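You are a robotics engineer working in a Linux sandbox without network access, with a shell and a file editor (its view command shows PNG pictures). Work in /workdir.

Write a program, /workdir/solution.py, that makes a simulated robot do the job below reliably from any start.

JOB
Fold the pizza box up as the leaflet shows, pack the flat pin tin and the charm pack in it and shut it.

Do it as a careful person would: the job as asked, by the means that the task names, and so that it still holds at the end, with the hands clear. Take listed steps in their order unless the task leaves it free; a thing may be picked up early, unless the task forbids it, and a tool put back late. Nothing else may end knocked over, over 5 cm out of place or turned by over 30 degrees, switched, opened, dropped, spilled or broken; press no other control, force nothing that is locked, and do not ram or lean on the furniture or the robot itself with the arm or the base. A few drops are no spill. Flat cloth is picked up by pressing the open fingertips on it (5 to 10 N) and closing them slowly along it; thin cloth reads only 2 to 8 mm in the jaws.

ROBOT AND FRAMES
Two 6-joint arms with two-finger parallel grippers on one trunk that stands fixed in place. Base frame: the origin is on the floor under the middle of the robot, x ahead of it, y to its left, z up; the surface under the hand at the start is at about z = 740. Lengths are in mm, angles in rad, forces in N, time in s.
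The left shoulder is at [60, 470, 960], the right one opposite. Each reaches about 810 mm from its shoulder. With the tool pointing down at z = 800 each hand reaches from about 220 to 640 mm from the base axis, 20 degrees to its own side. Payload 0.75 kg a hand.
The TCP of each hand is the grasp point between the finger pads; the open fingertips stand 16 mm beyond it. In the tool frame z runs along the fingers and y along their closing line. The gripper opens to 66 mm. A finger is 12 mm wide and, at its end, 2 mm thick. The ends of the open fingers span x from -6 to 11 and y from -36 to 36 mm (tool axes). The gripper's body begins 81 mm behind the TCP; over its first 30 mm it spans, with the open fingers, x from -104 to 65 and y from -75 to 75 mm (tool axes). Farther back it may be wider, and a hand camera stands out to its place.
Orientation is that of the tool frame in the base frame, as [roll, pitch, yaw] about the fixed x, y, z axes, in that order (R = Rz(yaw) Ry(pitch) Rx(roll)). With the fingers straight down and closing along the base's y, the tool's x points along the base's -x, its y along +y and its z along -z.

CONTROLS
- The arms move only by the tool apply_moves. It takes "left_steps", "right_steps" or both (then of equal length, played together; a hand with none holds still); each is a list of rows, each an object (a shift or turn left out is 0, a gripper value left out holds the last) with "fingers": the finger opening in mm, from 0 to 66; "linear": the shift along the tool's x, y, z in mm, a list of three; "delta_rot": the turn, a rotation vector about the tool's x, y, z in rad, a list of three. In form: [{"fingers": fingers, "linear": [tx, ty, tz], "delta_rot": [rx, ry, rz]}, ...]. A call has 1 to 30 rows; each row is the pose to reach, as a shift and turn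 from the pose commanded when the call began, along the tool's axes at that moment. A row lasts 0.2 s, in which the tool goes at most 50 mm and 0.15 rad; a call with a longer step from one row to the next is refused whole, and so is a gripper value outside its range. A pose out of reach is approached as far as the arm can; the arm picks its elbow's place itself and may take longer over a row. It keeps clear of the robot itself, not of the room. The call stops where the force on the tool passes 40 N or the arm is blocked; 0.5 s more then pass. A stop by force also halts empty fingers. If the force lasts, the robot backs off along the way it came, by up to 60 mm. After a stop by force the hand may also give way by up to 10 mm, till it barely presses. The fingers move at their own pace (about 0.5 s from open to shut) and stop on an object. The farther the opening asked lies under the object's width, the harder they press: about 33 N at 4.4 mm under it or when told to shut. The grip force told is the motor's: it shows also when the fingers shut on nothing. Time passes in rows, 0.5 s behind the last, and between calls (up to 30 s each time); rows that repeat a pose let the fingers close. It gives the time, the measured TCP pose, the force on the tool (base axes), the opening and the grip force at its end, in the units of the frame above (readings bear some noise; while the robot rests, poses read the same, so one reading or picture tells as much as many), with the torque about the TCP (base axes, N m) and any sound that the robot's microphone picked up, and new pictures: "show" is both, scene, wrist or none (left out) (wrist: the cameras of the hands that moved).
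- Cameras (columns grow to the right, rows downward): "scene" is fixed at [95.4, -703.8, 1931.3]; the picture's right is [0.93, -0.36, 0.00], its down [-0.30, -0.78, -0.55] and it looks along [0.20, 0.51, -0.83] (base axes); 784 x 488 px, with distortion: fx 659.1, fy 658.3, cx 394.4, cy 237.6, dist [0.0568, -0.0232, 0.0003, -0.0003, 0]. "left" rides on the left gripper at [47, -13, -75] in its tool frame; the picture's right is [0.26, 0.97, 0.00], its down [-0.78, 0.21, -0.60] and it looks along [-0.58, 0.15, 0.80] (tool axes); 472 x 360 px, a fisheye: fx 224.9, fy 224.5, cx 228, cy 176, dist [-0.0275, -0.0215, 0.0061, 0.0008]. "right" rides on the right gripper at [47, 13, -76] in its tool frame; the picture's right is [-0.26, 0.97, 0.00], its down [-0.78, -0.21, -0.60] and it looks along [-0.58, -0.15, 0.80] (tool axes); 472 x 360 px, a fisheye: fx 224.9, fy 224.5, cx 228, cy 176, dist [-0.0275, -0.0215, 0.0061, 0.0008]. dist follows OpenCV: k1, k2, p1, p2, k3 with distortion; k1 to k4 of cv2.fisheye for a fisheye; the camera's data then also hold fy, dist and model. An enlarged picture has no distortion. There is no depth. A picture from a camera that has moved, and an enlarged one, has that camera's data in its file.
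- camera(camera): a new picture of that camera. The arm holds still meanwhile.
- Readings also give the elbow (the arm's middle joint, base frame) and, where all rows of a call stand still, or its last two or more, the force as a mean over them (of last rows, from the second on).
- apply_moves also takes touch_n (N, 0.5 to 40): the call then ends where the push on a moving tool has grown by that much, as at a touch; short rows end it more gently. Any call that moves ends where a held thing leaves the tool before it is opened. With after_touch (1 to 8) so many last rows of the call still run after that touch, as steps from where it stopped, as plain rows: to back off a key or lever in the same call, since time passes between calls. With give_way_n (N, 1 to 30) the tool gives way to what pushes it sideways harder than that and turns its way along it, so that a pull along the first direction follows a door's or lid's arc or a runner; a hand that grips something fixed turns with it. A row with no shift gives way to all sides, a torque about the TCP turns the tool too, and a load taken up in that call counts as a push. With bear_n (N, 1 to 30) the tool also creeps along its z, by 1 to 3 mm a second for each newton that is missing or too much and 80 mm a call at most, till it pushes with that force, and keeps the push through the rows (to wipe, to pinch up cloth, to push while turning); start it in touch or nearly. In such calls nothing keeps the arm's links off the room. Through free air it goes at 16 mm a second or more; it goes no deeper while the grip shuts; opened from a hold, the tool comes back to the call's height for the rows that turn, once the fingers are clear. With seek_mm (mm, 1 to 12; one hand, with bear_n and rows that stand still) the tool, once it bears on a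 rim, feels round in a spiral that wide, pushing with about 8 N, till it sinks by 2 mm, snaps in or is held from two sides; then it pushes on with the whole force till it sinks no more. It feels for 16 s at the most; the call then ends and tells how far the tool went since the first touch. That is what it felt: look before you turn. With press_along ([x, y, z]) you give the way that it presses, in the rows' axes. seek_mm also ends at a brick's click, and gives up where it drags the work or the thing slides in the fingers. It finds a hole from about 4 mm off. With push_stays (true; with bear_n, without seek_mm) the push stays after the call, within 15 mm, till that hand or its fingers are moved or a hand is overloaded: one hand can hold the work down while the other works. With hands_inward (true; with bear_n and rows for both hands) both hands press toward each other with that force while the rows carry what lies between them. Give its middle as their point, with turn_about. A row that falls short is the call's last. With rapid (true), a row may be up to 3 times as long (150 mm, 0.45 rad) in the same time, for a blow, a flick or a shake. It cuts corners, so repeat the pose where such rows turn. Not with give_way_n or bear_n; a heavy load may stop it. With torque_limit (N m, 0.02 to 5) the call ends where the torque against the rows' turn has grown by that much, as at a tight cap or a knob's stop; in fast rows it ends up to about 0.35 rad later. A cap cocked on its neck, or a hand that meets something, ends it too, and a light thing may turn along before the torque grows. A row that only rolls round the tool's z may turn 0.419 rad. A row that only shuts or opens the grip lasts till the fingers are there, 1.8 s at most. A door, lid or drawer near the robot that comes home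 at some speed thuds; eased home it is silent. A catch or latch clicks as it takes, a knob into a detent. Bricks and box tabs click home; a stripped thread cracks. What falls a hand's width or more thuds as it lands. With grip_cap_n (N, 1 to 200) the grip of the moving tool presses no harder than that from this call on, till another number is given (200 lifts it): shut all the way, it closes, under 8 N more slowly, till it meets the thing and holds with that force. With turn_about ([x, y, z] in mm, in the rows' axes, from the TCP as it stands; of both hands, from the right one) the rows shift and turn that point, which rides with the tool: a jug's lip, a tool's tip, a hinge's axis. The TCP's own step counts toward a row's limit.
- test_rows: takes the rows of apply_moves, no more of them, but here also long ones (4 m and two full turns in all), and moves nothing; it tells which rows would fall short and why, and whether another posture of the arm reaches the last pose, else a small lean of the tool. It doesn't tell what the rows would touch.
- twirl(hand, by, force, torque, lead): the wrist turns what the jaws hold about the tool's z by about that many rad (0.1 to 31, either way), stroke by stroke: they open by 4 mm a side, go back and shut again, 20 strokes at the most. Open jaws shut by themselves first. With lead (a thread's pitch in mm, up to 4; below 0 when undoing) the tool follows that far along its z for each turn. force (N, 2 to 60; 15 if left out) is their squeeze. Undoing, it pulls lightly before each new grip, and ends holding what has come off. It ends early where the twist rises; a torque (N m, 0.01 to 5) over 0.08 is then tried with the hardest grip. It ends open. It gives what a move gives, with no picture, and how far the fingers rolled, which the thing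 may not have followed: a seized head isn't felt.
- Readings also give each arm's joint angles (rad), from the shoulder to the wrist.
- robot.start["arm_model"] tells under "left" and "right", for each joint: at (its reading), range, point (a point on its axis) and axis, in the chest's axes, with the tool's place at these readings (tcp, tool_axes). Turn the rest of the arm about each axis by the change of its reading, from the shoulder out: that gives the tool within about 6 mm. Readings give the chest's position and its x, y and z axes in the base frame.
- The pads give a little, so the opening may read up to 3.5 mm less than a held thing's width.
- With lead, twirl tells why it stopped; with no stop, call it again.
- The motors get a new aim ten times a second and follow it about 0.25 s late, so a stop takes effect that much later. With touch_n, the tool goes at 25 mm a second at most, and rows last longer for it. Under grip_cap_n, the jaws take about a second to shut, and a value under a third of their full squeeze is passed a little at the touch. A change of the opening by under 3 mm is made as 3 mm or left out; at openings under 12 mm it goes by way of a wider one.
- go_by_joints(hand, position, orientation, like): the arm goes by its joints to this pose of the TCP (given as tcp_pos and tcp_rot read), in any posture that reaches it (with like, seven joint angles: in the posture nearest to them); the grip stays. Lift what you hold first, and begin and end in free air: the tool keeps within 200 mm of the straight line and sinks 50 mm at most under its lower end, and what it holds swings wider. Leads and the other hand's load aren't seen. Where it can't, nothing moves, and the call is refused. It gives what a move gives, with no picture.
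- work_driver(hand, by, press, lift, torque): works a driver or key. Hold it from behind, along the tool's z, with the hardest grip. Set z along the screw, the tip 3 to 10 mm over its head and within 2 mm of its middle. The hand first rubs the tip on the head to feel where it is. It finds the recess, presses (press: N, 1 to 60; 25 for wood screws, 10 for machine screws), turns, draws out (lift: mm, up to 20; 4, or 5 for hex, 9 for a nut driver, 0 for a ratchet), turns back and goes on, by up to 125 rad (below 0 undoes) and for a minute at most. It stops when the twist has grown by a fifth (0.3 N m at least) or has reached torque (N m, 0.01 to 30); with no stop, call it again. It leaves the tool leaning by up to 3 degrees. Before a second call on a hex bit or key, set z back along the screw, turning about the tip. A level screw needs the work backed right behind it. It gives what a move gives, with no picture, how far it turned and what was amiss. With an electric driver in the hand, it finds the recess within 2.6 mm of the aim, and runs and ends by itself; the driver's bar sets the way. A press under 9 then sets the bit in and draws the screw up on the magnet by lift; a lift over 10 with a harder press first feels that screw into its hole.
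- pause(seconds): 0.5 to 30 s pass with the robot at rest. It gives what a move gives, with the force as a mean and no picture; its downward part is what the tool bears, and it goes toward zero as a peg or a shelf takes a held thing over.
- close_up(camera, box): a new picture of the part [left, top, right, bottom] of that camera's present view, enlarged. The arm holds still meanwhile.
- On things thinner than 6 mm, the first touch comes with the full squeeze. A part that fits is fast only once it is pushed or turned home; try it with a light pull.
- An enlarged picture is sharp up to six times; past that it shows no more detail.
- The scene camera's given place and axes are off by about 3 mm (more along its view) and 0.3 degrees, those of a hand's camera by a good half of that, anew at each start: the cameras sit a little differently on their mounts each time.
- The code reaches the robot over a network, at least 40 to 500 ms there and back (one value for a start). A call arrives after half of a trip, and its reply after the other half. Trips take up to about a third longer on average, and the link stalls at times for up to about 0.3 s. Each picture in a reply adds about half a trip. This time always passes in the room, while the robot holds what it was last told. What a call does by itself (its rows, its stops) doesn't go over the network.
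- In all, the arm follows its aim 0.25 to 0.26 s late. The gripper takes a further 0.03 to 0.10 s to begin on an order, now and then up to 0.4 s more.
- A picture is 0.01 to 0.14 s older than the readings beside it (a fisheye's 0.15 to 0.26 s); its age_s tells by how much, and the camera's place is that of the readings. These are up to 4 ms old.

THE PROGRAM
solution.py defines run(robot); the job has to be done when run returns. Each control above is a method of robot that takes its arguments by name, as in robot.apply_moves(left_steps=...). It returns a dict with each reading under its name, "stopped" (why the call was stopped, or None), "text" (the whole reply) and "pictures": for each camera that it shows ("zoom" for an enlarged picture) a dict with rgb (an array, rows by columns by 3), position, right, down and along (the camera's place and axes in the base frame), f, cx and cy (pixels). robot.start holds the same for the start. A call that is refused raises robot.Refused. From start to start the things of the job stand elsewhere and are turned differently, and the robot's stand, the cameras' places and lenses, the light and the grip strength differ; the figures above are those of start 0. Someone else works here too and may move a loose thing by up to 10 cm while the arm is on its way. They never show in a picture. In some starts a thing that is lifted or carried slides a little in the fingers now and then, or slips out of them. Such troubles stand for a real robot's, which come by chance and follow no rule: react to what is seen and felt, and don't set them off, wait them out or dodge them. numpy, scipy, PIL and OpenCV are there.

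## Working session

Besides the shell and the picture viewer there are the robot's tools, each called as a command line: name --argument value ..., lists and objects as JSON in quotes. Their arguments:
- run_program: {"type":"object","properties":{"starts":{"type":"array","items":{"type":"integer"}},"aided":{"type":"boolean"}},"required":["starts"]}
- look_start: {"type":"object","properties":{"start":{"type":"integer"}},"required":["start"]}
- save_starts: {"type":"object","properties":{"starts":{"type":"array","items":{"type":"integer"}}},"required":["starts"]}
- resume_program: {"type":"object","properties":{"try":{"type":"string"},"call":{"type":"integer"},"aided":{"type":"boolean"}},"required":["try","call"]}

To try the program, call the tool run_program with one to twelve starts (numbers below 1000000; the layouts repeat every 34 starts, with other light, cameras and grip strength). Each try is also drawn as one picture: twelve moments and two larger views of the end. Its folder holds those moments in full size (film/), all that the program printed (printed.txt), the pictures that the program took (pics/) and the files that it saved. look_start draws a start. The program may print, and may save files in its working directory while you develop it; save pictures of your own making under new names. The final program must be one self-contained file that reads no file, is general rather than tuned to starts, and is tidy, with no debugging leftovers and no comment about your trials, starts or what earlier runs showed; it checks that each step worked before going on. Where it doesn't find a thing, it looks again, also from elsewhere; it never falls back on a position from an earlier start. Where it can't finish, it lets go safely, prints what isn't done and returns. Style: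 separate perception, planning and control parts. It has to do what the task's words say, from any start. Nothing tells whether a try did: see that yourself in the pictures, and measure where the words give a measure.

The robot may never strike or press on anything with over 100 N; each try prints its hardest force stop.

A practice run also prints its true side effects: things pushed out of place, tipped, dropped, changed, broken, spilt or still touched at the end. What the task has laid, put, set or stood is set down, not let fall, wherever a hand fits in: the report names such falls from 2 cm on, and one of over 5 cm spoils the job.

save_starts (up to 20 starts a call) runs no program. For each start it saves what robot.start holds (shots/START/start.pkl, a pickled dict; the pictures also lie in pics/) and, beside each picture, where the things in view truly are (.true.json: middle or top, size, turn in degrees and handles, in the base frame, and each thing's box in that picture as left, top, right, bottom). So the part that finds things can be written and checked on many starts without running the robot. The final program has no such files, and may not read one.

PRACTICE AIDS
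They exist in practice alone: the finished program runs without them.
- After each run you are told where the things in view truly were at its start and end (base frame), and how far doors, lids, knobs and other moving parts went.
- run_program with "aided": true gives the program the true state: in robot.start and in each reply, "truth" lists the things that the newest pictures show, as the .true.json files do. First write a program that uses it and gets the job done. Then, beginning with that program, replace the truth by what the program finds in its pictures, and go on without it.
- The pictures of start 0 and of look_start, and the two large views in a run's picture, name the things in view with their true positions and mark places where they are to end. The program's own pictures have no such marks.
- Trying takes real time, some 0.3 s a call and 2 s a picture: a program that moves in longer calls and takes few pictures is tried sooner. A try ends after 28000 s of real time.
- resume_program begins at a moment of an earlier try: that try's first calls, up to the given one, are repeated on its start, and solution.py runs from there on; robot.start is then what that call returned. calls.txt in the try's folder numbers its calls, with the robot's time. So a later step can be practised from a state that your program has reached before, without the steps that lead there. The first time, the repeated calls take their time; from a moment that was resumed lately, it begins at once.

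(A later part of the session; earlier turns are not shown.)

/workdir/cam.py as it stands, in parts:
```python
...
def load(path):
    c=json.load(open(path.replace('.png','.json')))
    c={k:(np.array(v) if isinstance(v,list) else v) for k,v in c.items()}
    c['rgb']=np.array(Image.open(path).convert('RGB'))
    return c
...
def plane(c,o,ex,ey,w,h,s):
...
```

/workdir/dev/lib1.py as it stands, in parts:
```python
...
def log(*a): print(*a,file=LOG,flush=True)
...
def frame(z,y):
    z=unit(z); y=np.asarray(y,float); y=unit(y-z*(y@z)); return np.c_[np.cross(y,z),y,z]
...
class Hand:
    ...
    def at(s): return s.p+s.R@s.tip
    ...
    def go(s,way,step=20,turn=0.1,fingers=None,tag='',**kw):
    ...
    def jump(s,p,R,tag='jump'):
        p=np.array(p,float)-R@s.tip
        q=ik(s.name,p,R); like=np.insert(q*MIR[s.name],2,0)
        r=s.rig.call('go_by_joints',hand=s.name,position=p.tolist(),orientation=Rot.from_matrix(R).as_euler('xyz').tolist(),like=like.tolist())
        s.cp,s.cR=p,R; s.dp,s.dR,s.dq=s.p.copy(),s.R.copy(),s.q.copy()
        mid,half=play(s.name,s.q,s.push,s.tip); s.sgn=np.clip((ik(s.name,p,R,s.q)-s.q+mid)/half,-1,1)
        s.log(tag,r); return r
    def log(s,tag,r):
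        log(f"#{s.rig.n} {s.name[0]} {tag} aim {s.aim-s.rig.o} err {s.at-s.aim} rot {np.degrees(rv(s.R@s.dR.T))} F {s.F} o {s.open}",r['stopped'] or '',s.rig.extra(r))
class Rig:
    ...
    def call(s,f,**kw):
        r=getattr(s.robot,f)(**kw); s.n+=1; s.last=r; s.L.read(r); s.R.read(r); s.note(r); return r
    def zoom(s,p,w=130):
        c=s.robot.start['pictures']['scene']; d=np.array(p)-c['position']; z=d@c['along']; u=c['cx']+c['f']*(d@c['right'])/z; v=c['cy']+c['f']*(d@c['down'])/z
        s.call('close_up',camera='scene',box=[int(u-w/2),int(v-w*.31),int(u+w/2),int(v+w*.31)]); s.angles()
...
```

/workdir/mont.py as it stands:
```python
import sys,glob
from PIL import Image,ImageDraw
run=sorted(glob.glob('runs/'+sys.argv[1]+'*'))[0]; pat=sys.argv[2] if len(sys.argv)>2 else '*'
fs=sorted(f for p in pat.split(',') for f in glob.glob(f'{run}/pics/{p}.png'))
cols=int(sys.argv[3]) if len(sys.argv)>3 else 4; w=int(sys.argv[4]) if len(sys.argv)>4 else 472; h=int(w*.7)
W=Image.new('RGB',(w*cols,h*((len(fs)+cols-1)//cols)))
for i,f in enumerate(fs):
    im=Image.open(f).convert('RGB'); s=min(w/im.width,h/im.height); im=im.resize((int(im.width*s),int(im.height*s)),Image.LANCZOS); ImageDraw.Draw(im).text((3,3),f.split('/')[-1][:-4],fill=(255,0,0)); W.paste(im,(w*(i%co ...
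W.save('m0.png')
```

View /workdir/m0.png

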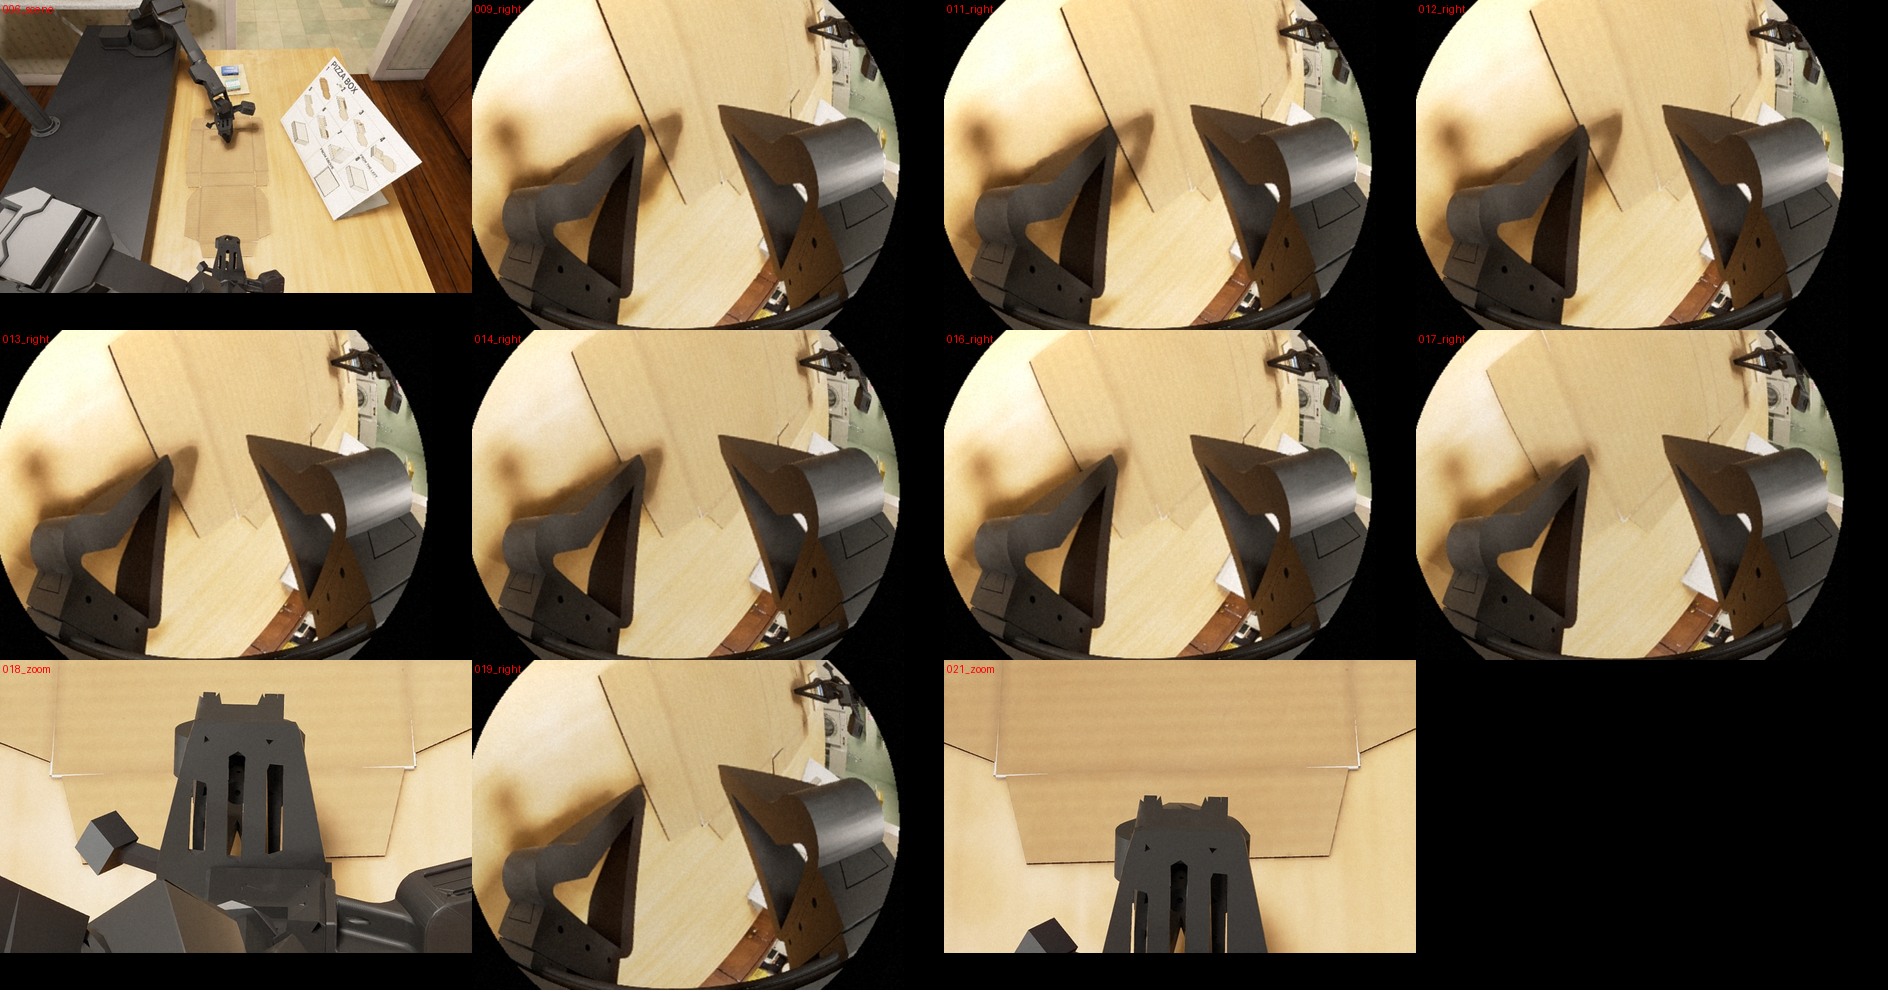

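```bash
cd /workdir; cat > dev/e3.py <<'E'
def run(robot):
    g=Rig(robot); L,R=g.L,g.R
    o=np.array(g.truth['pizza box']['centre'],float); o[2]=740; g.o=o
    A=frame([0,np.sin(rad(45)),-np.cos(rad(45))],Y)
    R.tip=np.array([2.5,-21,16]); 
    R.jump(o+[0,-395,120],A)
    B=frame([.2,-.3,-1],Y)
    L.jump(o+[0,20,120],B)
    L.go([(o+[0,20,20],B)],fingers=0); L.go([(o+[0,20,7],)],step=5,tag='near'); L.go([(L.aim,None,-18*Z)],tag='hold',show='scene')
    for tilt,f in ((45,6),(20,6),(0,6),(58,6),(-15,6)):
        log('TILT',tilt,f)
        A=frame([0,np.sin(rad(tilt)),-np.cos(rad(tilt))],Y)
        R.tip=np.array([2.5,-21,16]); 
        R.go([(o+[0,-395,25],A,0*Z)],fingers=40); R.go([(o+[0,-385,-3],)],step=4,tag='touch'); z=R.at[2]-740
        R.go([(o+[0,-368,z-1],),(o+[0,-368,z-1],None,f*Y)],step=3,tag='slide',show='wrist')
        for h in (5,12):
            R.go([(o+[0,-368+h*h/60,z+h],)],step=1.5,tag=f'lift {h}',show='wrist')
        R.go([(R.aim+[0,-30,0],None,0*Z)],step=5,tag='back',show='wrist')
E
cat dev/kin.py dev/lib1.py dev/e3.py > solution.py
```

```text
(no output)
```

run_program --starts '[24]' --aided true

```text
start 24: the program ran to its end; ended at 68 s after 35 calls; force stops 1, the hardest at 40 N; side effects: swap box is still touched; picture: runs/010_start24/film.png
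truly, at the start (base frame, mm): pizza box middle [390.0, -40.0, 741.0], turned 180.0 degrees; flat pin tin middle [404.0, 375.0, 756.0], turned -177.0 degrees; pizza box inside top [390.0, -42.0, 743.0], turned 180.0 degrees; charm pack middle [415.0, 282.0, 756.0], turned -168.0 degrees; pizza box right side middle [274.0, -40.0, 741.0], turned to 0.0 degrees (shut 90.0, open 0.0); pizza box right back ear middle [274.0, -161.0, 741.0], turned to 0.0 degrees (shut 90.0, open 0.0); pizza box back wall middle [390.0, -162.0, 741.0], turned to -0.0 degrees (shut 90.0, open 0.0); pizza box right front ear middle [274.0, 82.0, 741.0], turned to -0.0 degrees (shut 90.0, open 0.0); notions board middle [409.0, 328.0, 744.0], turned -173.0 degrees; pizza box front wall middle [390.0, 81.0, 741.0], turned to -0.0 degrees (shut 90.0, open 0.0); pizza box wall top middle [390.0, 109.0, 741.0], turned to -0.0 degrees (shut 90.0, open 0.0); pizza box right lid wing middle [284.0, -281.0, 741.0], turned to 0.0 degrees (shut 90.0, open 0.0); pizza box inner wall middle [390.0, 136.0, 741.0], turned to 0.0 degrees (shut 90.0, open 0.0); pizza box left side middle [506.0, -40.0, 741.0], turned to 0.0 degrees (shut 90.0, open 0.0); pizza box lid middle [390.0, -278.0, 741.0], turned to 0.0 degrees (shut 90.0, open 0.0); pizza box left back ear middle [506.0, -161.0, 741.0], turned to 0.0 degrees (shut 90.0, open 0.0)
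truly, at the end (base frame, mm): pizza box middle [390.0, -40.0, 741.0], turned 180.0 degrees; flat pin tin middle [404.0, 375.0, 756.0], turned -177.0 degrees; pizza box inside top [390.0, -42.0, 743.0], turned 180.0 degrees; charm pack middle [415.0, 282.0, 756.0], turned -168.0 degrees; pizza box lid flap middle [390.0, -389.0, 741.0], turned to 0.0 degrees (shut 90.0, open 0.0); pizza box front wall middle [390.0, 81.0, 742.0], turned to 0.0 degrees (shut 90.0, open 0.0); pizza box wall top middle [390.0, 109.0, 742.0], turned to -0.0 degrees (shut 90.0, open 0.0); pizza box left side middle [506.0, -40.0, 742.0], turned to 0.0 degrees (shut 90.0, open 0.0); pizza box right side middle [274.0, -40.0, 742.0], turned to 0.0 degrees (shut 90.0, open 0.0); pizza box left front ear middle [506.0, 82.0, 742.0], turned to 0.0 degrees (shut 90.0, open 0.0); pizza box inner wall middle [390.0, 136.0, 742.0], turned to -0.0 degrees (shut 90.0, open 0.0); pizza box lid middle [390.0, -278.0, 741.0], turned to -0.0 degrees (shut 90.0, open 0.0); pizza box right front ear middle [274.0, 82.0, 742.0], turned to 0.0 degrees (shut 90.0, open 0.0); pizza box back wall middle [390.0, -162.0, 741.0], turned to 0.0 degrees (shut 90.0, open 0.0); pizza box left lid wing middle [496.0, -281.0, 742.0], turned to 0.0 degrees (shut 90.0, open 0.0); pizza box right lid wing middle [284.0, -281.0, 742.0], turned to 0.0 degrees (shut 90.0, open 0.0)
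truly, parts that move: pizza box right side turns from 90 (shut) to 0 (open) degrees: 0 at the start, 0 to 0 on the way, 0 at the end; pizza box right back ear turns from 90 (shut) to 0 (open) degrees: 0 at the start, 0 to 0 on the way, 0 at the end; pizza box back wall turns from 90 (shut) to 0 (open) degrees: -0 at the start, -0 to 0.6 on the way, 0 at the end; pizza box right front ear turns from 90 (shut) to 0 (open) degrees: -0 at the start, -0 to -0 on the way, 0 at the end; pizza box front wall turns from 90 (shut) to 0 (open) degrees: -0 at the start, -0 to -0 on the way, 0 at the end; pizza box wall top turns from 90 (shut) to 0 (open) degrees: -0 at the start, -0 to -0 on the way, -0 at the end; pizza box right lid wing turns from 90 (shut) to 0 (open) degrees: 0 at the start, 0 to 0 on the way, 0 at the end; pizza box inner wall turns from 90 (shut) to 0 (open) degrees: 0 at the start, 0 to 0 on the way, -0 at the end
```

```bash
cd /workdir; cat runs/010*/log.txt; python3 mont.py 010 '00[1-9]*right,0[1-9]*right' 4 400
```

```text
#1 r jump aim [  -4.1 -394.1  109.3] err [0. 0. 0.] rot [0. 0. 0.] F [10.7 -2.9 -3.9] o 66.0  
#2 l jump aim [ -2.8  26.9 111.3] err [0. 0. 0.] rot [0. 0. 0.] F [-10.6  14.6   1.2] o 66.0  
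#3 l  aim [ 0. 20. 20.] err [ 0.  -0.3 -0.4] rot [0.1 0.1 0.1] F [ 3.5 -3.7  4.8] o 0.0  
#4 l near aim [ 0. 20.  7.] err [ 0.5 -0.8  1.8] rot [-0.1 -0.1  0.1] F [-0.3 -0.3  6.8] o 0.0  
#5 l hold aim [ 0. 20.  7.] err [ 0.5 -1.4  1.3] rot [-0.3 -0.2  0.1] F [ 6.9 -9.  15.8] o 0.0  
   box [390.0, -41.0, 741.0] 180.0 0 {}
TILT 45 6
#6 r  aim [   0. -395.   25.] err [-0.8  0.2 -0.6] rot [-0.1  0.2  0. ] F [-0.3 -1.2  5.1] o 40.0  
#7 r touch aim [   0. -385.   -3.] err [-1.5 -1.4  3.4] rot [ 0.   0.2 -0.2] F [-9.7 -5.6 17.9] o 39.2  
#8 r slide aim [   0.  -368.    -0.6] err [0.1 0.4 1.5] rot [-0.2 -0.1 -0.3] F [ 1.3 -5.3 -3.9] o 40.6  
   box [390.0, -41.0, 741.0] 180.0 0 {}
#9 r lift 5 aim [   0.  -367.6    5.4] err [-2.   0.5 -1.3] rot [0.3 0.2 0.1] F [ 7.8 -8.8 -8.6] o 40.8  
   box [390.0, -41.0, 741.0] 180.0 0 {'lid': 0.5}
#10 r lift 12 aim [   0.  -365.6   12.4] err [-1.9 -1.5 -1.5] rot [0.3 0.2 0. ] F [ 7.2 -9.7 -9.6] o 40.8  
   box [390.0, -41.0, 741.0] 180.0 0 {'lid': 1.8, 'lid flap': 0.6}
#11 r back aim [   0.  -395.6   12.4] err [-1.7  0.8 -1. ] rot [0.3 0.3 0.2] F [-6.6  3.3  4.5] o 40.0  
   box [390.0, -41.0, 741.0] 180.0 0 {'lid flap': 0.6}
TILT 20 6
#12 r  aim [   0. -395.   25.] err [-0.7 -0.1 -0.3] rot [ 0.3  0.1 -0.2] F [10.6 -0.5 -6.6] o 40.0  
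#13 r touch aim [   0. -385.   -3.] err [-1.4 -0.9  3. ] rot [-0.   0.2 -0.3] F [-3.8 -4.5 17. ] o 40.0  
#14 r slide aim [   0. -368.   -1.] err [-0.6 -0.9  1.2] rot [-0.1  0.  -0.5] F [ 2.9 -5.9 -5.2] o 41.0  
   box [390.0, -41.0, 741.0] -180.0 0 {'lid flap': 0.5}
#15 r lift 5 aim [   0.  -367.6    5. ] err [-1.6 -1.  -1.2] rot [-0.1 -0.   0.1] F [ 8.4 -7.1 -7.7] o 41.2  
   box [390.0, -40.0, 741.0] 180.0 0 {'lid': 0.8, 'lid flap': 0.5}
#16 r lift 12 aim [   0.  -365.6   12. ] err [-1.8 -2.9 -1.3] rot [-0.   0.1  0.1] F [ 6.8 -8.4 -8.8] o 41.3  
   box [390.0, -40.0, 741.0] 180.0 0 {'back wall': 0.6, 'lid': 2.0, 'lid flap': 0.5}
#17 r back aim [   0.  -395.6   12. ] err [-3.6  0.6 -0.8] rot [0.  0.5 0.1] F [-4.8  2.  -3.7] o 40.0  
   box [390.0, -40.0, 741.0] 180.0 0 {'lid flap': 0.5}
TILT 0 6
#18 r  aim [   0. -395.   25.] err [-1.   0.7 -0.4] rot [ 0.4  0.3 -0.1] F [-1.4 -0.8 -8.5] o 40.0  
#19 r touch aim [   0. -385.   -3.] err [ 1.6 -1.6  5.5] rot [-0.1 -0.5  0.2] F [-16.4  -6.8  23.8] o 39.1  
#20 r slide aim [   0.  -368.     1.5] err [1.1 4.8 3.4] rot [ 0.2 -0.4  0.2] F [-1.5 -1.2 -4.9] o 40.0  
   box [390.0, -40.0, 741.0] 180.0 0 {}
#21 r lift 5 aim [   0.  -367.6    7.5] err [0.3 4.8 0.6] rot [0.3 0.  0.3] F [-1.1 -0.4 -8.1] o 40.0  
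   box [390.0, -40.0, 741.0] 180.0 0 {}
#22 r lift 12 aim [   0.  -365.6   14.5] err [1.  4.8 0.6] rot [ 0.3 -0.1  0.4] F [-1.2 -1.1 -7.8] o 40.0  
   box [390.0, -40.0, 741.0] 180.0 0 {}
#23 r back aim [   0.  -395.6   14.5] err [-0.5  0.  -0.3] rot [ 0.  -0.2 -0.1] F [ 9.6  2.1 -7.1] o 40.0  
   box [390.0, -40.0, 741.0] 180.0 0 {}
TILT 58 6
#24 r  aim [   0. -395.   25.] err [-0.6  0.3 -0.1] rot [ 0.1  0.1 -0.1] F [-7.2  3.7  4.9] o 40.0  
#25 r touch aim [   0. -385.   -3.] err [ 0.3 -1.8  3.7] rot [ 0.  -0.2 -0.1] F [-11.   -3.8  18.8] o 38.8  
#26 r slide aim [   0.  -368.    -0.3] err [-0.4  1.4  1.9] rot [ 0.1 -0.4  0. ] F [-5.2 -2.4 -1.2] o 40.4  
   box [390.0, -40.0, 741.0] 180.0 0 {}
#27 r lift 5 aim [   0.  -367.6    5.7] err [-1.4  1.2 -0.5] rot [ 0.3  0.1 -0. ] F [ 8.8 -8.5 -9.3] o 40.6  
   box [390.0, -40.0, 741.0] 180.0 0 {'lid': 0.8}
#28 r lift 12 aim [   0.  -365.6   12.7] err [-1.4 -0.5 -0.8] rot [ 0.5  0.1 -0. ] F [ 5.5 -9.4 -8.3] o 40.6  
   box [390.0, -40.0, 741.0] 180.0 0 {'lid': 2.0, 'lid flap': 0.7}
#29 r back aim [   0.  -395.6   12.7] err [-0.9  0.4 -0.1] rot [0.4 0.1 0.1] F [-7.3  3.4  5.2] o 40.0  
   box [390.0, -40.0, 741.0] 180.0 0 {'lid flap': 0.7}
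TILT -15 6
#30 r  aim [   0. -395.   25.] err [-0.2 -0.2 -0.3] rot [ 0.2  0.3 -0.1] F [-8.7 -3.2  3.1] o 40.0  
#31 r touch aim [   0. -385.   -3.] err [ 2.3 -5.8 17.8] rot [-0.5 -0.2  0.4] F [2.2 2.1 5. ] o 39.4 stopped in row 8 (right hand): the force on the tool passed its limit at 40 N (the readings are from after the stop); the commanded pose is now the measured one stops so far: 1, the hardest at 40 N | stopped in row 8 (right hand): the force on the tool passed its limit at 40 N (the readings are from after the stop); the commanded pose is now the measured one
#32 r slide aim [   0.  -368.    13.8] err [ 0.8 -0.3 21.8] rot [ 0.1 -0.3 -0.5] F [ 0.5  0.1 -7.2] o 37.0  stops so far: 1, the hardest at 40 N
   box [390.0, -40.0, 741.0] 180.0 0 {}
#33 r lift 5 aim [   0.  -367.6   19.8] err [ 1.8  1.2 20.5] rot [ 0.3 -0.6  0.1] F [ 1.4 -0.2 -8.9] o 37.0  stops so far: 1, the hardest at 40 N
   box [390.0, -40.0, 741.0] 180.0 0 {}
#34 r lift 12 aim [   0.  -365.6   26.8] err [ 1.   0.6 20.8] rot [ 0.3 -0.4 -0. ] F [-1.7 -1.1 -7.4] o 37.0  stops so far: 1, the hardest at 40 N
   box [390.0, -40.0, 741.0] 180.0 0 {}
#35 r back aim [   0.  -395.6   26.8] err [-0.  -5.3 20.2] rot [-0.1 -0.3  0.1] F [10.4  4.4 -5.9] o 37.0  stops so far: 1, the hardest at 40 N
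   box [390.0, -40.0, 741.0] 180.0 0 {}
```

View /workdir/m0.png

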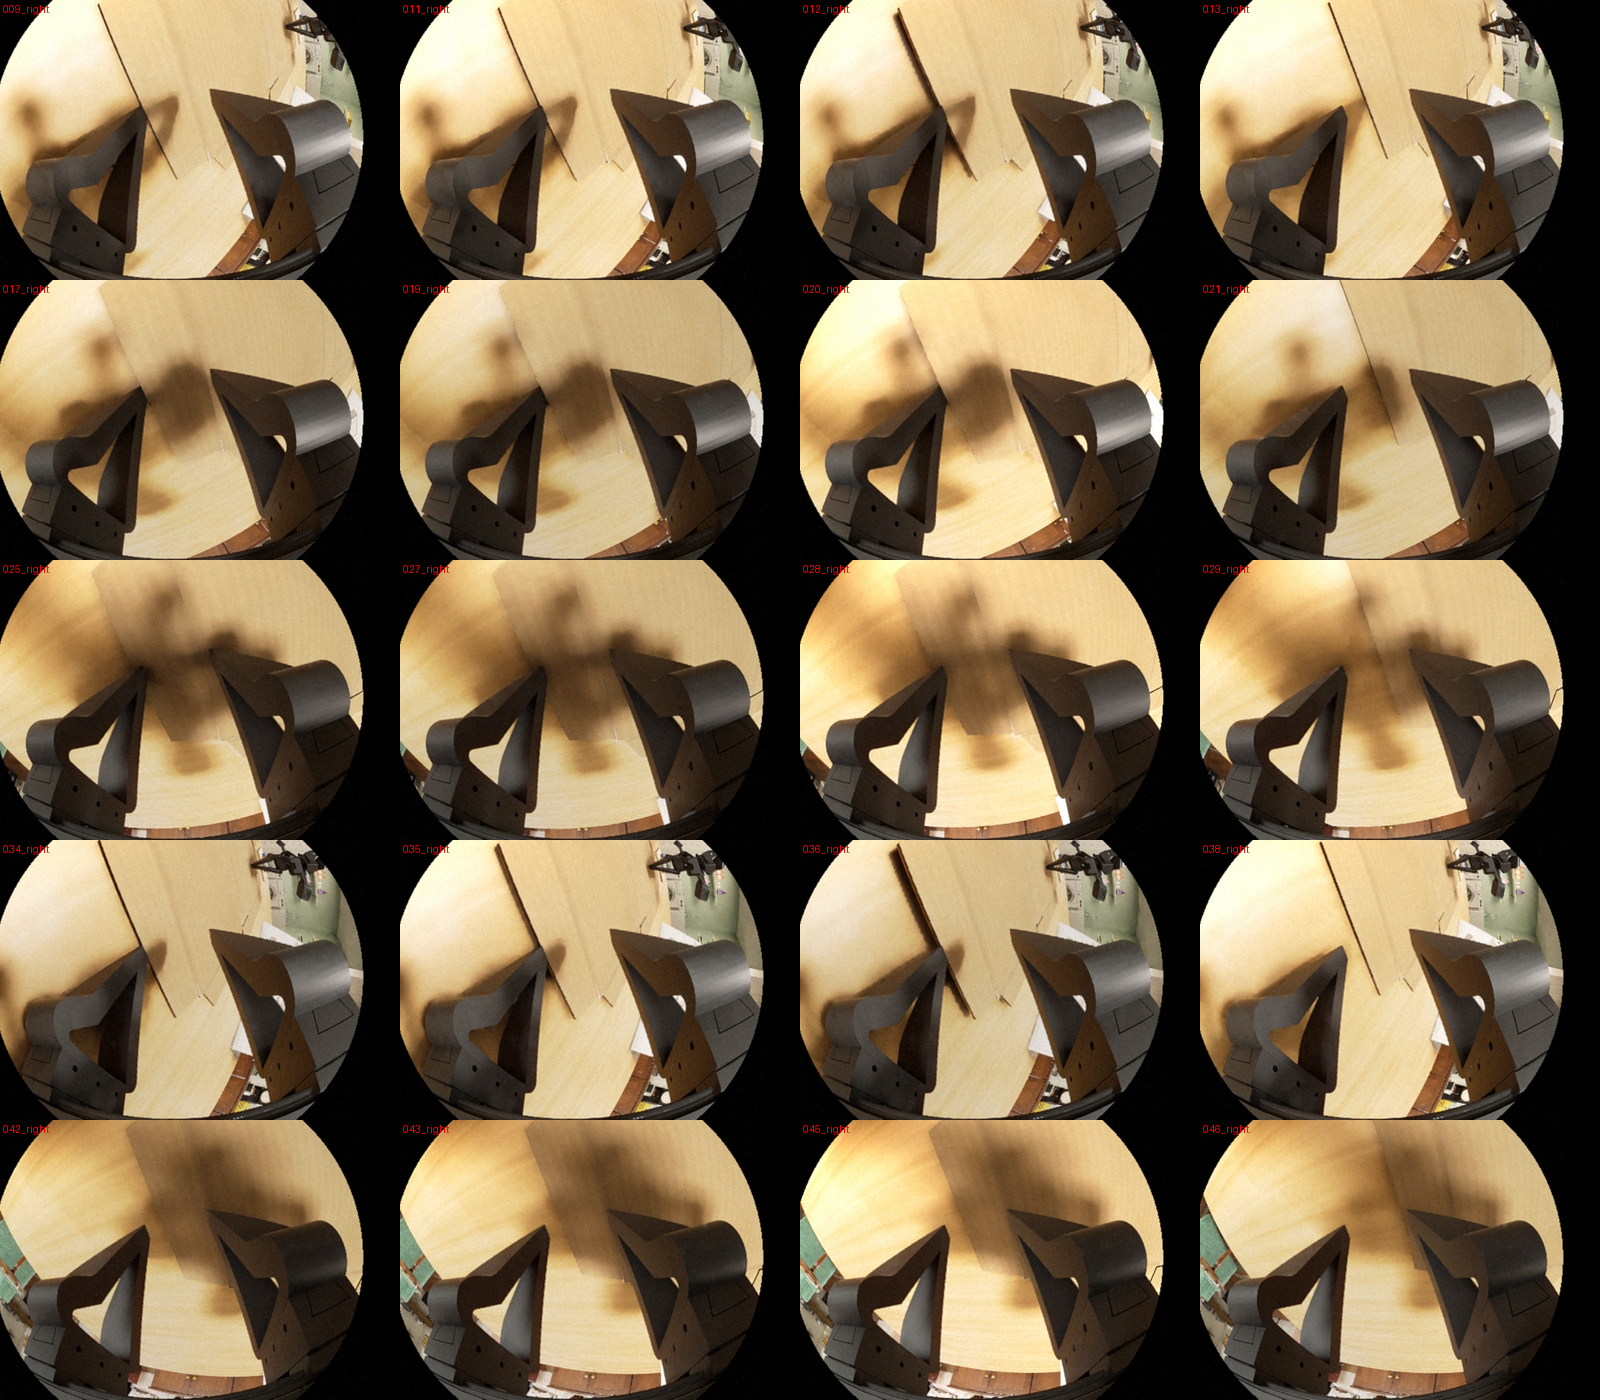

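```bash
cd /workdir; python3 - <<'E'
from cam import *
W=Image.new('RGB',(1800,1200))
for i,s in enumerate([0,8,24,1,26,10]):
  for k,z in enumerate((833,740)):
    c=load(f'shots/{s}/pics/000_scene.png')
    im,ok=plane(c,[1000,700,z],[0,-1,0],[-1,0,0],1500,1000,.4)
    im=np.ascontiguousarray(im)
    for x in range(0,1000,100):
        v=int((1000-x)*.4); cv2.line(im,(0,v),(600,v),(0,0,255),1); cv2.putText(im,str(x),(2,v-2),0,.4,(0,255,255))
    for y in range(-700,700,200):
        u=int((700-y)*.4); cv2.line(im,(u,0),(u,10),(0,0,255),1); cv2.putText(im,str(y),(u-10,20),0,.4,(0,255,255))
    cv2.putText(im,f's{s} z{z}',(280,390),0,.6,(255,0,0),2)
    if k==0 and i<3: W.paste(Image.fromarray(im),(600*i,0))
    if k==1: W.paste(Image.fromarray(im),(600*(i%3),400+400*(i//3)))
W.save('m0.png')
E
```

```text
(no output)
```

View /workdir/m0.png

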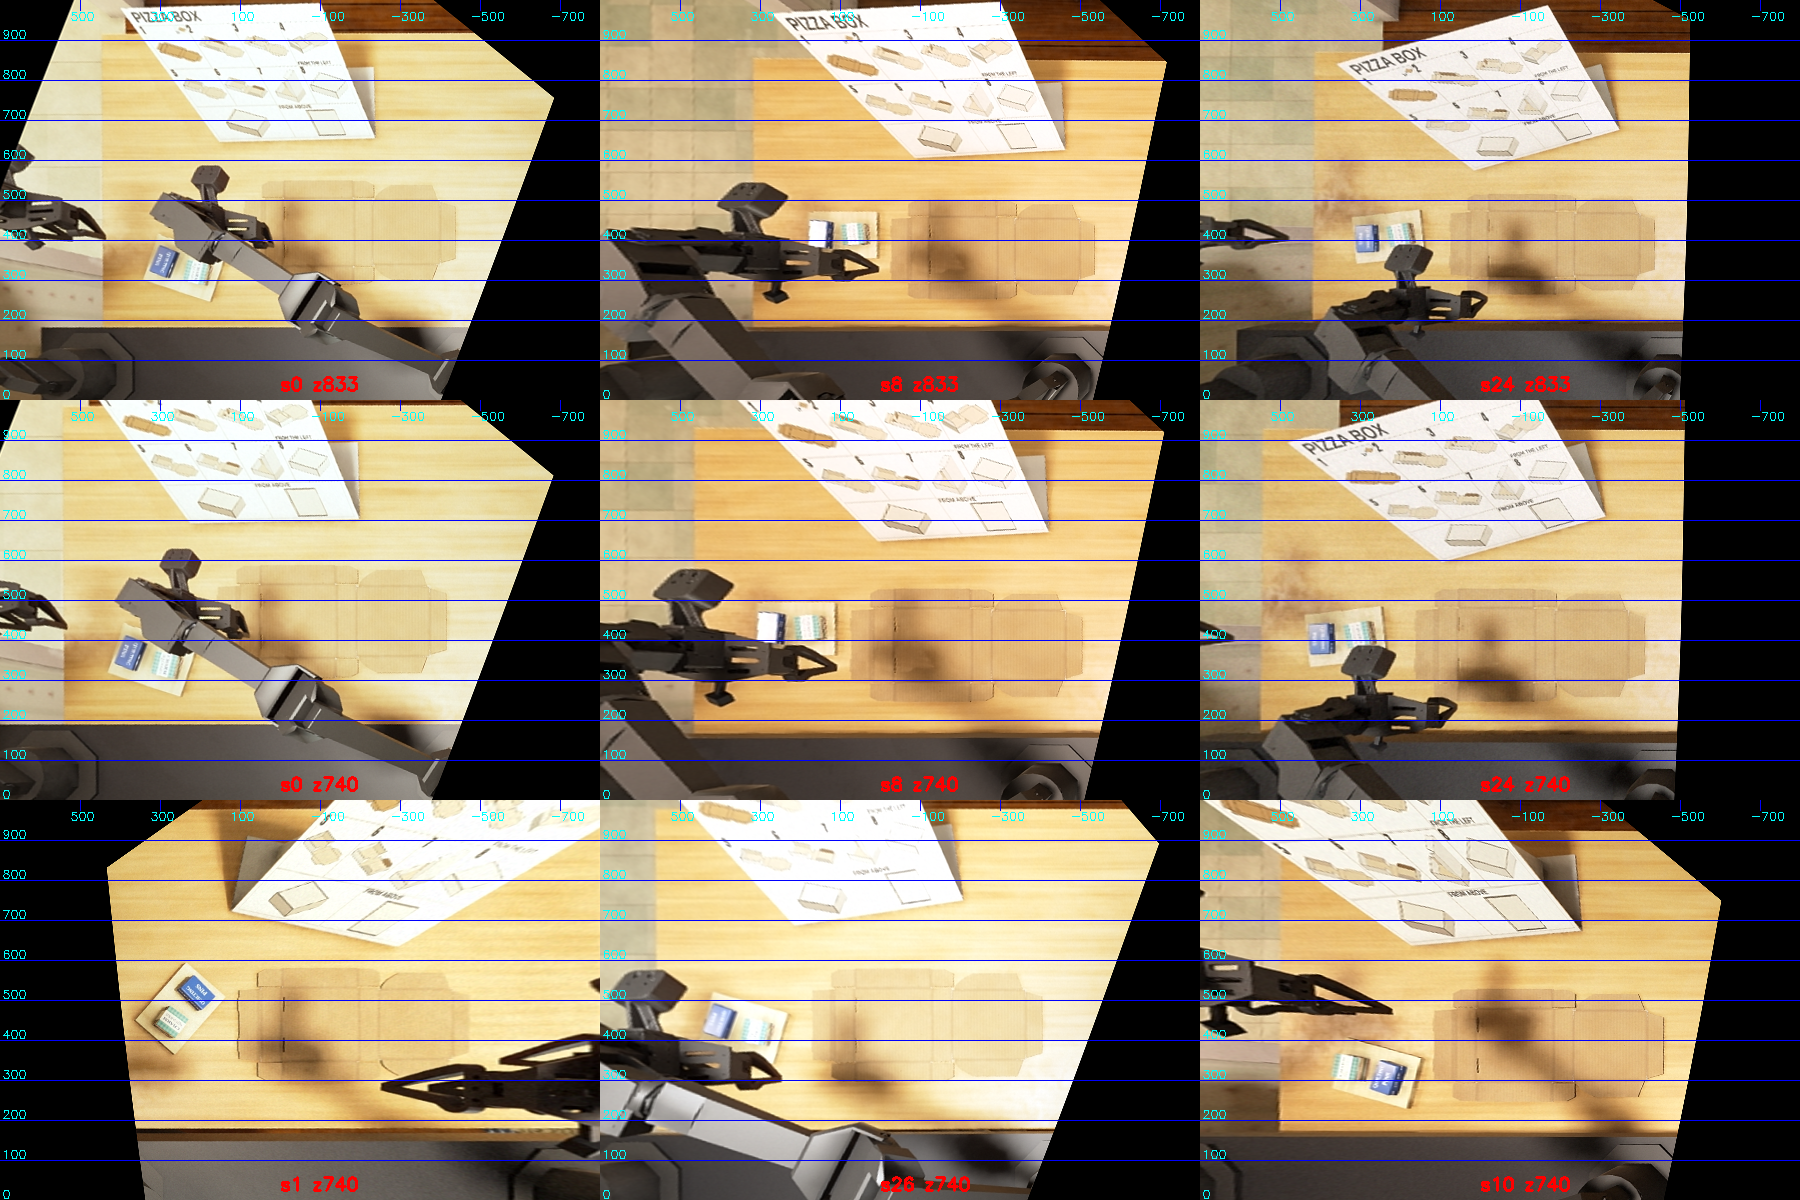

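```bash
cd /workdir; cat > dev/e3.py <<'E'
def run(robot):
    g=Rig(robot); L,R=g.L,g.R
    o=np.array(g.truth['pizza box']['centre'],float); o[2]=740; g.o=o
    A=frame([np.sin(rad(15)),0,-np.cos(rad(15))],X)
    R.tip=np.array([2.5,-34,16]); y=-60
    R.jump(o+[-160,y,140],A)
    B=frame([.1,-.6,-1],[0.2,1,0])
    L.jump(o+[0,60,120],B)
    L.go([(o+[0,60,20],B)],fingers=0); L.go([(o+[0,60,7],)],step=5,tag='near'); L.go([(L.aim,None,-18*Z)],tag='hold',show='scene')
    R.go([(o+[-160,y,20],A,0*Z)],fingers=66); R.go([(o+[-160,y,-3],)],step=4,tag='touch'); z=R.at[2]-740
    R.go([(o+[-138,y,z-1],),(o+[-138,y,z-1],None,6*X)],step=3,tag='slide',show='wrist')
    def arc(a,r,back=0): return o+[-91.5-r*np.cos(rad(a))-back*np.sin(rad(a)),y,z+r*np.sin(rad(a))-back*np.cos(rad(a))]
    for a in (10,20,30,45):
        R.go([(arc(a,46.5),None,6*np.array([np.cos(rad(a)),0,-np.sin(rad(a))]))],step=2,tag=f'lift {a}',show='wrist')
    R.go([(R.aim+[-40,0,0],None,0*Z)],step=5,tag='back',show='both')
    R.go([(o+[-160,y,8],)])
    R.go([(arc(30,38,3),)],step=5,show='wrist')
    for a in (60,90,105,120):
        R.go([(arc(a-15,38,3),),(arc(a,38,3),)],step=5,tag=f'push {a}',show='wrist')
        R.go([(arc(a-25,38,3),),(arc(a-50,38,3),)],step=5,tag='back',show='wrist')
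    g.call('pause',seconds=20); g.zoom(o,200)
E
cat dev/kin.py dev/lib1.py dev/e3.py > solution.py
```

```text
(no output)
```

run_program --starts '[22]' --aided true

```text
start 22: the program ran to its end; ended at 75 s after 25 calls; force stops 0; side effects: swap box is still touched; picture: runs/011_start22/film.png
truly, at the start (base frame, mm): pizza box middle [440.0, -40.0, 741.0], turned -180.0 degrees; flat pin tin middle [493.0, 300.0, 756.0], turned -125.0 degrees; pizza box inside top [440.0, -42.0, 743.0], turned -180.0 degrees; charm pack middle [574.0, 252.0, 756.0], turned -116.0 degrees; pizza box inner wall middle [440.0, 136.0, 741.0], turned to 0.0 degrees (shut 90.0, open 0.0); notions board middle [533.0, 276.0, 744.0], turned -121.0 degrees; pizza box wall top middle [440.0, 109.0, 741.0], turned to -0.0 degrees (shut 90.0, open 0.0); pizza box right side middle [324.0, -40.0, 741.0], turned to 0.0 degrees (shut 90.0, open 0.0); pizza box right back ear middle [324.0, -161.0, 741.0], turned to 0.0 degrees (shut 90.0, open 0.0); pizza box front wall middle [440.0, 81.0, 741.0], turned to -0.0 degrees (shut 90.0, open 0.0); pizza box back wall middle [440.0, -162.0, 741.0], turned to -0.0 degrees (shut 90.0, open 0.0); pizza box right front ear middle [324.0, 82.0, 741.0], turned to -0.0 degrees (shut 90.0, open 0.0); pizza box left front ear middle [556.0, 82.0, 741.0], turned to -0.0 degrees (shut 90.0, open 0.0); pizza box right lid wing middle [334.0, -281.0, 741.0], turned to 0.0 degrees (shut 90.0, open 0.0); pizza box lid middle [440.0, -278.0, 741.0], turned to 0.0 degrees (shut 90.0, open 0.0); pizza box left side middle [556.0, -40.0, 741.0], turned to 0.0 degrees (shut 90.0, open 0.0)
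truly, at the end (base frame, mm): pizza box middle [442.0, -40.0, 741.0], turned -179.0 degrees; flat pin tin middle [493.0, 300.0, 756.0], turned -125.0 degrees; pizza box inside top [442.0, -42.0, 743.0], turned -179.0 degrees; charm pack middle [574.0, 252.0, 756.0], turned -116.0 degrees; pizza box front wall middle [440.0, 81.0, 742.0], turned to 0.0 degrees (shut 90.0, open 0.0); pizza box wall top middle [439.0, 109.0, 742.0], turned to -0.0 degrees (shut 90.0, open 0.0); pizza box right side middle [326.0, -42.0, 742.0], turned to 0.2 degrees (shut 90.0, open 0.0); pizza box right back ear middle [328.0, -163.0, 742.0], turned to -0.0 degrees (shut 90.0, open 0.0); pizza box inner wall middle [439.0, 136.0, 742.0], turned to -0.0 degrees (shut 90.0, open 0.0); pizza box left front ear middle [556.0, 85.0, 742.0], turned to 0.0 degrees (shut 90.0, open 0.0); pizza box back wall middle [444.0, -161.0, 741.0], turned to -0.0 degrees (shut 90.0, open 0.0); pizza box right front ear middle [324.0, 80.0, 742.0], turned to 0.0 degrees (shut 90.0, open 0.0); pizza box left side middle [558.0, -38.0, 742.0], turned to 0.0 degrees (shut 90.0, open 0.0); pizza box right lid wing middle [340.0, -283.0, 742.0], turned to 0.0 degrees (shut 90.0, open 0.0); pizza box lid middle [446.0, -277.0, 741.0], turned to 0.0 degrees (shut 90.0, open 0.0); pizza box left back ear middle [560.0, -159.0, 742.0], turned to 0.0 degrees (shut 90.0, open 0.0)
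truly, parts that move: pizza box inner wall turns from 90 (shut) to 0 (open) degrees: 0 at the start, 0 to 0 on the way, -0 at the end; pizza box wall top turns from 90 (shut) to 0 (open) degrees: -0 at the start, -0 to -0 on the way, -0 at the end; pizza box right side turns from 90 (shut) to 0 (open) degrees: 0 at the start, 0 to 1 on the way, 0.2 at the end; pizza box right back ear turns from 90 (shut) to 0 (open) degrees: 0 at the start, 0 to 0 on the way, -0 at the end; pizza box front wall turns from 90 (shut) to 0 (open) degrees: -0 at the start, -0 to -0 on the way, 0 at the end; pizza box back wall turns from 90 (shut) to 0 (open) degrees: -0 at the start, -0 to -0 on the way, -0 at the end; pizza box right front ear turns from 90 (shut) to 0 (open) degrees: -0 at the start, -0 to -0 on the way, 0 at the end; pizza box left front ear turns from 90 (shut) to 0 (open) degrees: -0 at the start, -0 to -0 on the way, 0 at the end
```

```bash
cd /workdir; cat runs/011*/log.txt; python3 mont.py 011 '00[1-9]*,0[1-9]*' 5 400
```

```text
#1 r jump aim [-161.   -63.7  123.4] err [0. 0. 0.] rot [0. 0. 0.] F [ 8.  13.4 -1.8] o 66.0  
#2 l jump aim [ -3.4  66.1 111.1] err [0. 0. 0.] rot [0. 0. 0.] F [-10.3   9.6   1.7] o 66.0  
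#3 l  aim [ 0. 60. 20.] err [-1.2  1.  -0.8] rot [ 0.   0.3 -0.2] F [-8.8  8.5  5.2] o 0.0  
#4 l near aim [ 0. 60.  7.] err [-0.   0.1  0.4] rot [ 0.   0.3 -0.1] F [-9.5  9.8  5. ] o 0.0  
#5 l hold aim [ 0. 60.  7.] err [-1.3  2.4 -8.2] rot [ 0.5  0.2 -0.4] F [-4.9  6.1 10.6] o 0.0  
   box [440.0, -40.0, 741.0] -180.0 0 {}
#6 r  aim [-160.  -60.   20.] err [-0.8  0.5  0.6] rot [-0.2  0.1 -0.1] F [1.3 3.9 4.1] o 66.0  
#7 r touch aim [-160.  -60.   -3.] err [-1.1  0.5  3. ] rot [-0.2 -0.   0.1] F [-0.9 -0.2 11.8] o 66.0  
#8 r slide aim [-138.  -60.   -1.] err [0.8 0.6 0.7] rot [0.1 0.1 0.1] F [-12.1 -11.3   4.6] o 66.0  
   box [440.0, -40.0, 741.0] -180.0 0 {}
#9 r lift 10 aim [-137.3  -60.     8.1] err [6.8 0.9 3.3] rot [ 0.5 -0.6 -0.5] F [-0.1 -0.2 -7.6] o 66.0  
   box [442.0, -40.0, 741.0] -179.0 0 {'right side': 1.0}
#10 r lift 20 aim [-135.2  -60.    15.9] err [ 5.7 -1.   0.6] rot [-0.  -0.5 -0.2] F [-0.3 -1.4 -6.7] o 66.0  
   box [442.0, -40.0, 741.0] -179.0 0 {'right side': 1.0}
#11 r lift 30 aim [-131.8  -60.    23.3] err [ 5.2 -1.7  0.5] rot [ 0.2 -0.5 -0.3] F [-0.8 -1.2 -6.8] o 66.0  
   box [442.0, -40.0, 741.0] -179.0 0 {'right side': 1.0}
#12 r lift 45 aim [-124.4  -60.    32.9] err [ 3.  -3.  -3.3] rot [-0.2 -0.3 -0.2] F [-2.2 -2.1 -7. ] o 66.0  
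   box [442.0, -40.0, 741.0] -179.0 0 {'right side': 1.0}
#13 r back aim [-164.4  -60.    32.9] err [ 0.7 -0.3  1.1] rot [ 0.2 -0.1  0.2] F [ 7.  12.2 -5.2] o 66.0  
   box [442.0, -40.0, 741.0] -179.0 0 {'right side': 1.0}
#14 r  aim [-160.  -60.    8.] err [0.5 0.6 0.8] rot [ 0.4 -0.1 -0.1] F [-3.8 -6.4  4. ] o 66.0  
#15 r  aim [-125.9  -60.    16.4] err [-0.8 -0.1  0. ] rot [-0.2  0.2  0. ] F [ -7.4 -11.8   2.1] o 66.0  
   box [442.0, -40.0, 741.0] -179.0 0 {'right side': 1.0}
#16 r push 60 aim [-113.1  -60.    31.4] err [0.3 0.9 1.4] rot [-0.   0.1  0.1] F [-2.8 -2.  -8. ] o 66.0  
   box [442.0, -40.0, 741.0] -179.0 0 {'right side': 1.0}
#17 r back aim [-129.4  -60.     3.7] err [ 0.3  0.7 -0.7] rot [ 0.   0.1 -0.1] F [2.1 3.2 4.6] o 66.0  
   box [442.0, -40.0, 741.0] -179.0 0 {}
#18 r push 90 aim [-94.5 -60.   38. ] err [ 0.3  0.8 -0.7] rot [ 0.  -0.1  0.2] F [ -8.2 -11.4   1.4] o 66.0  
   box [442.0, -40.0, 741.0] -179.0 0 {}
#19 r back aim [-122.5  -60.    22.1] err [ 0.5 -0.4 -0.1] rot [-0.1 -0.2 -0.1] F [1.5 3.6 3.8] o 66.0  
   box [442.0, -40.0, 741.0] -179.0 0 {}
#20 r push 105 aim [-84.6 -60.   37.5] err [-0.4  1.  -0.6] rot [-0.   0.   0.2] F [ -8.6 -11.1   1.7] o 66.0  
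   box [442.0, -40.0, 741.0] -179.0 0 {}
#21 r back aim [-115.8  -60.    29.4] err [0.  0.6 0.4] rot [ 0.1 -0.4  0. ] F [ 8.5 12.1 -4.5] o 66.0  
   box [442.0, -40.0, 741.0] -179.0 0 {}
#22 r push 120 aim [-75.1 -60.   34.4] err [-0.1  0.1 -0.3] rot [-0.1 -0.2  0.2] F [ -9.3 -11.9   2.1] o 66.0  
   box [442.0, -40.0, 741.0] -179.0 0 {}
#23 r back aim [-107.3  -60.    34.7] err [1.2 0.1 1.2] rot [-0.1  0.1  0. ] F [ 9.  12.1 -4.8] o 66.0  
   box [442.0, -40.0, 741.0] -179.0 0 {}
   box [442.0, -40.0, 741.0] -179.0 0 {}
```

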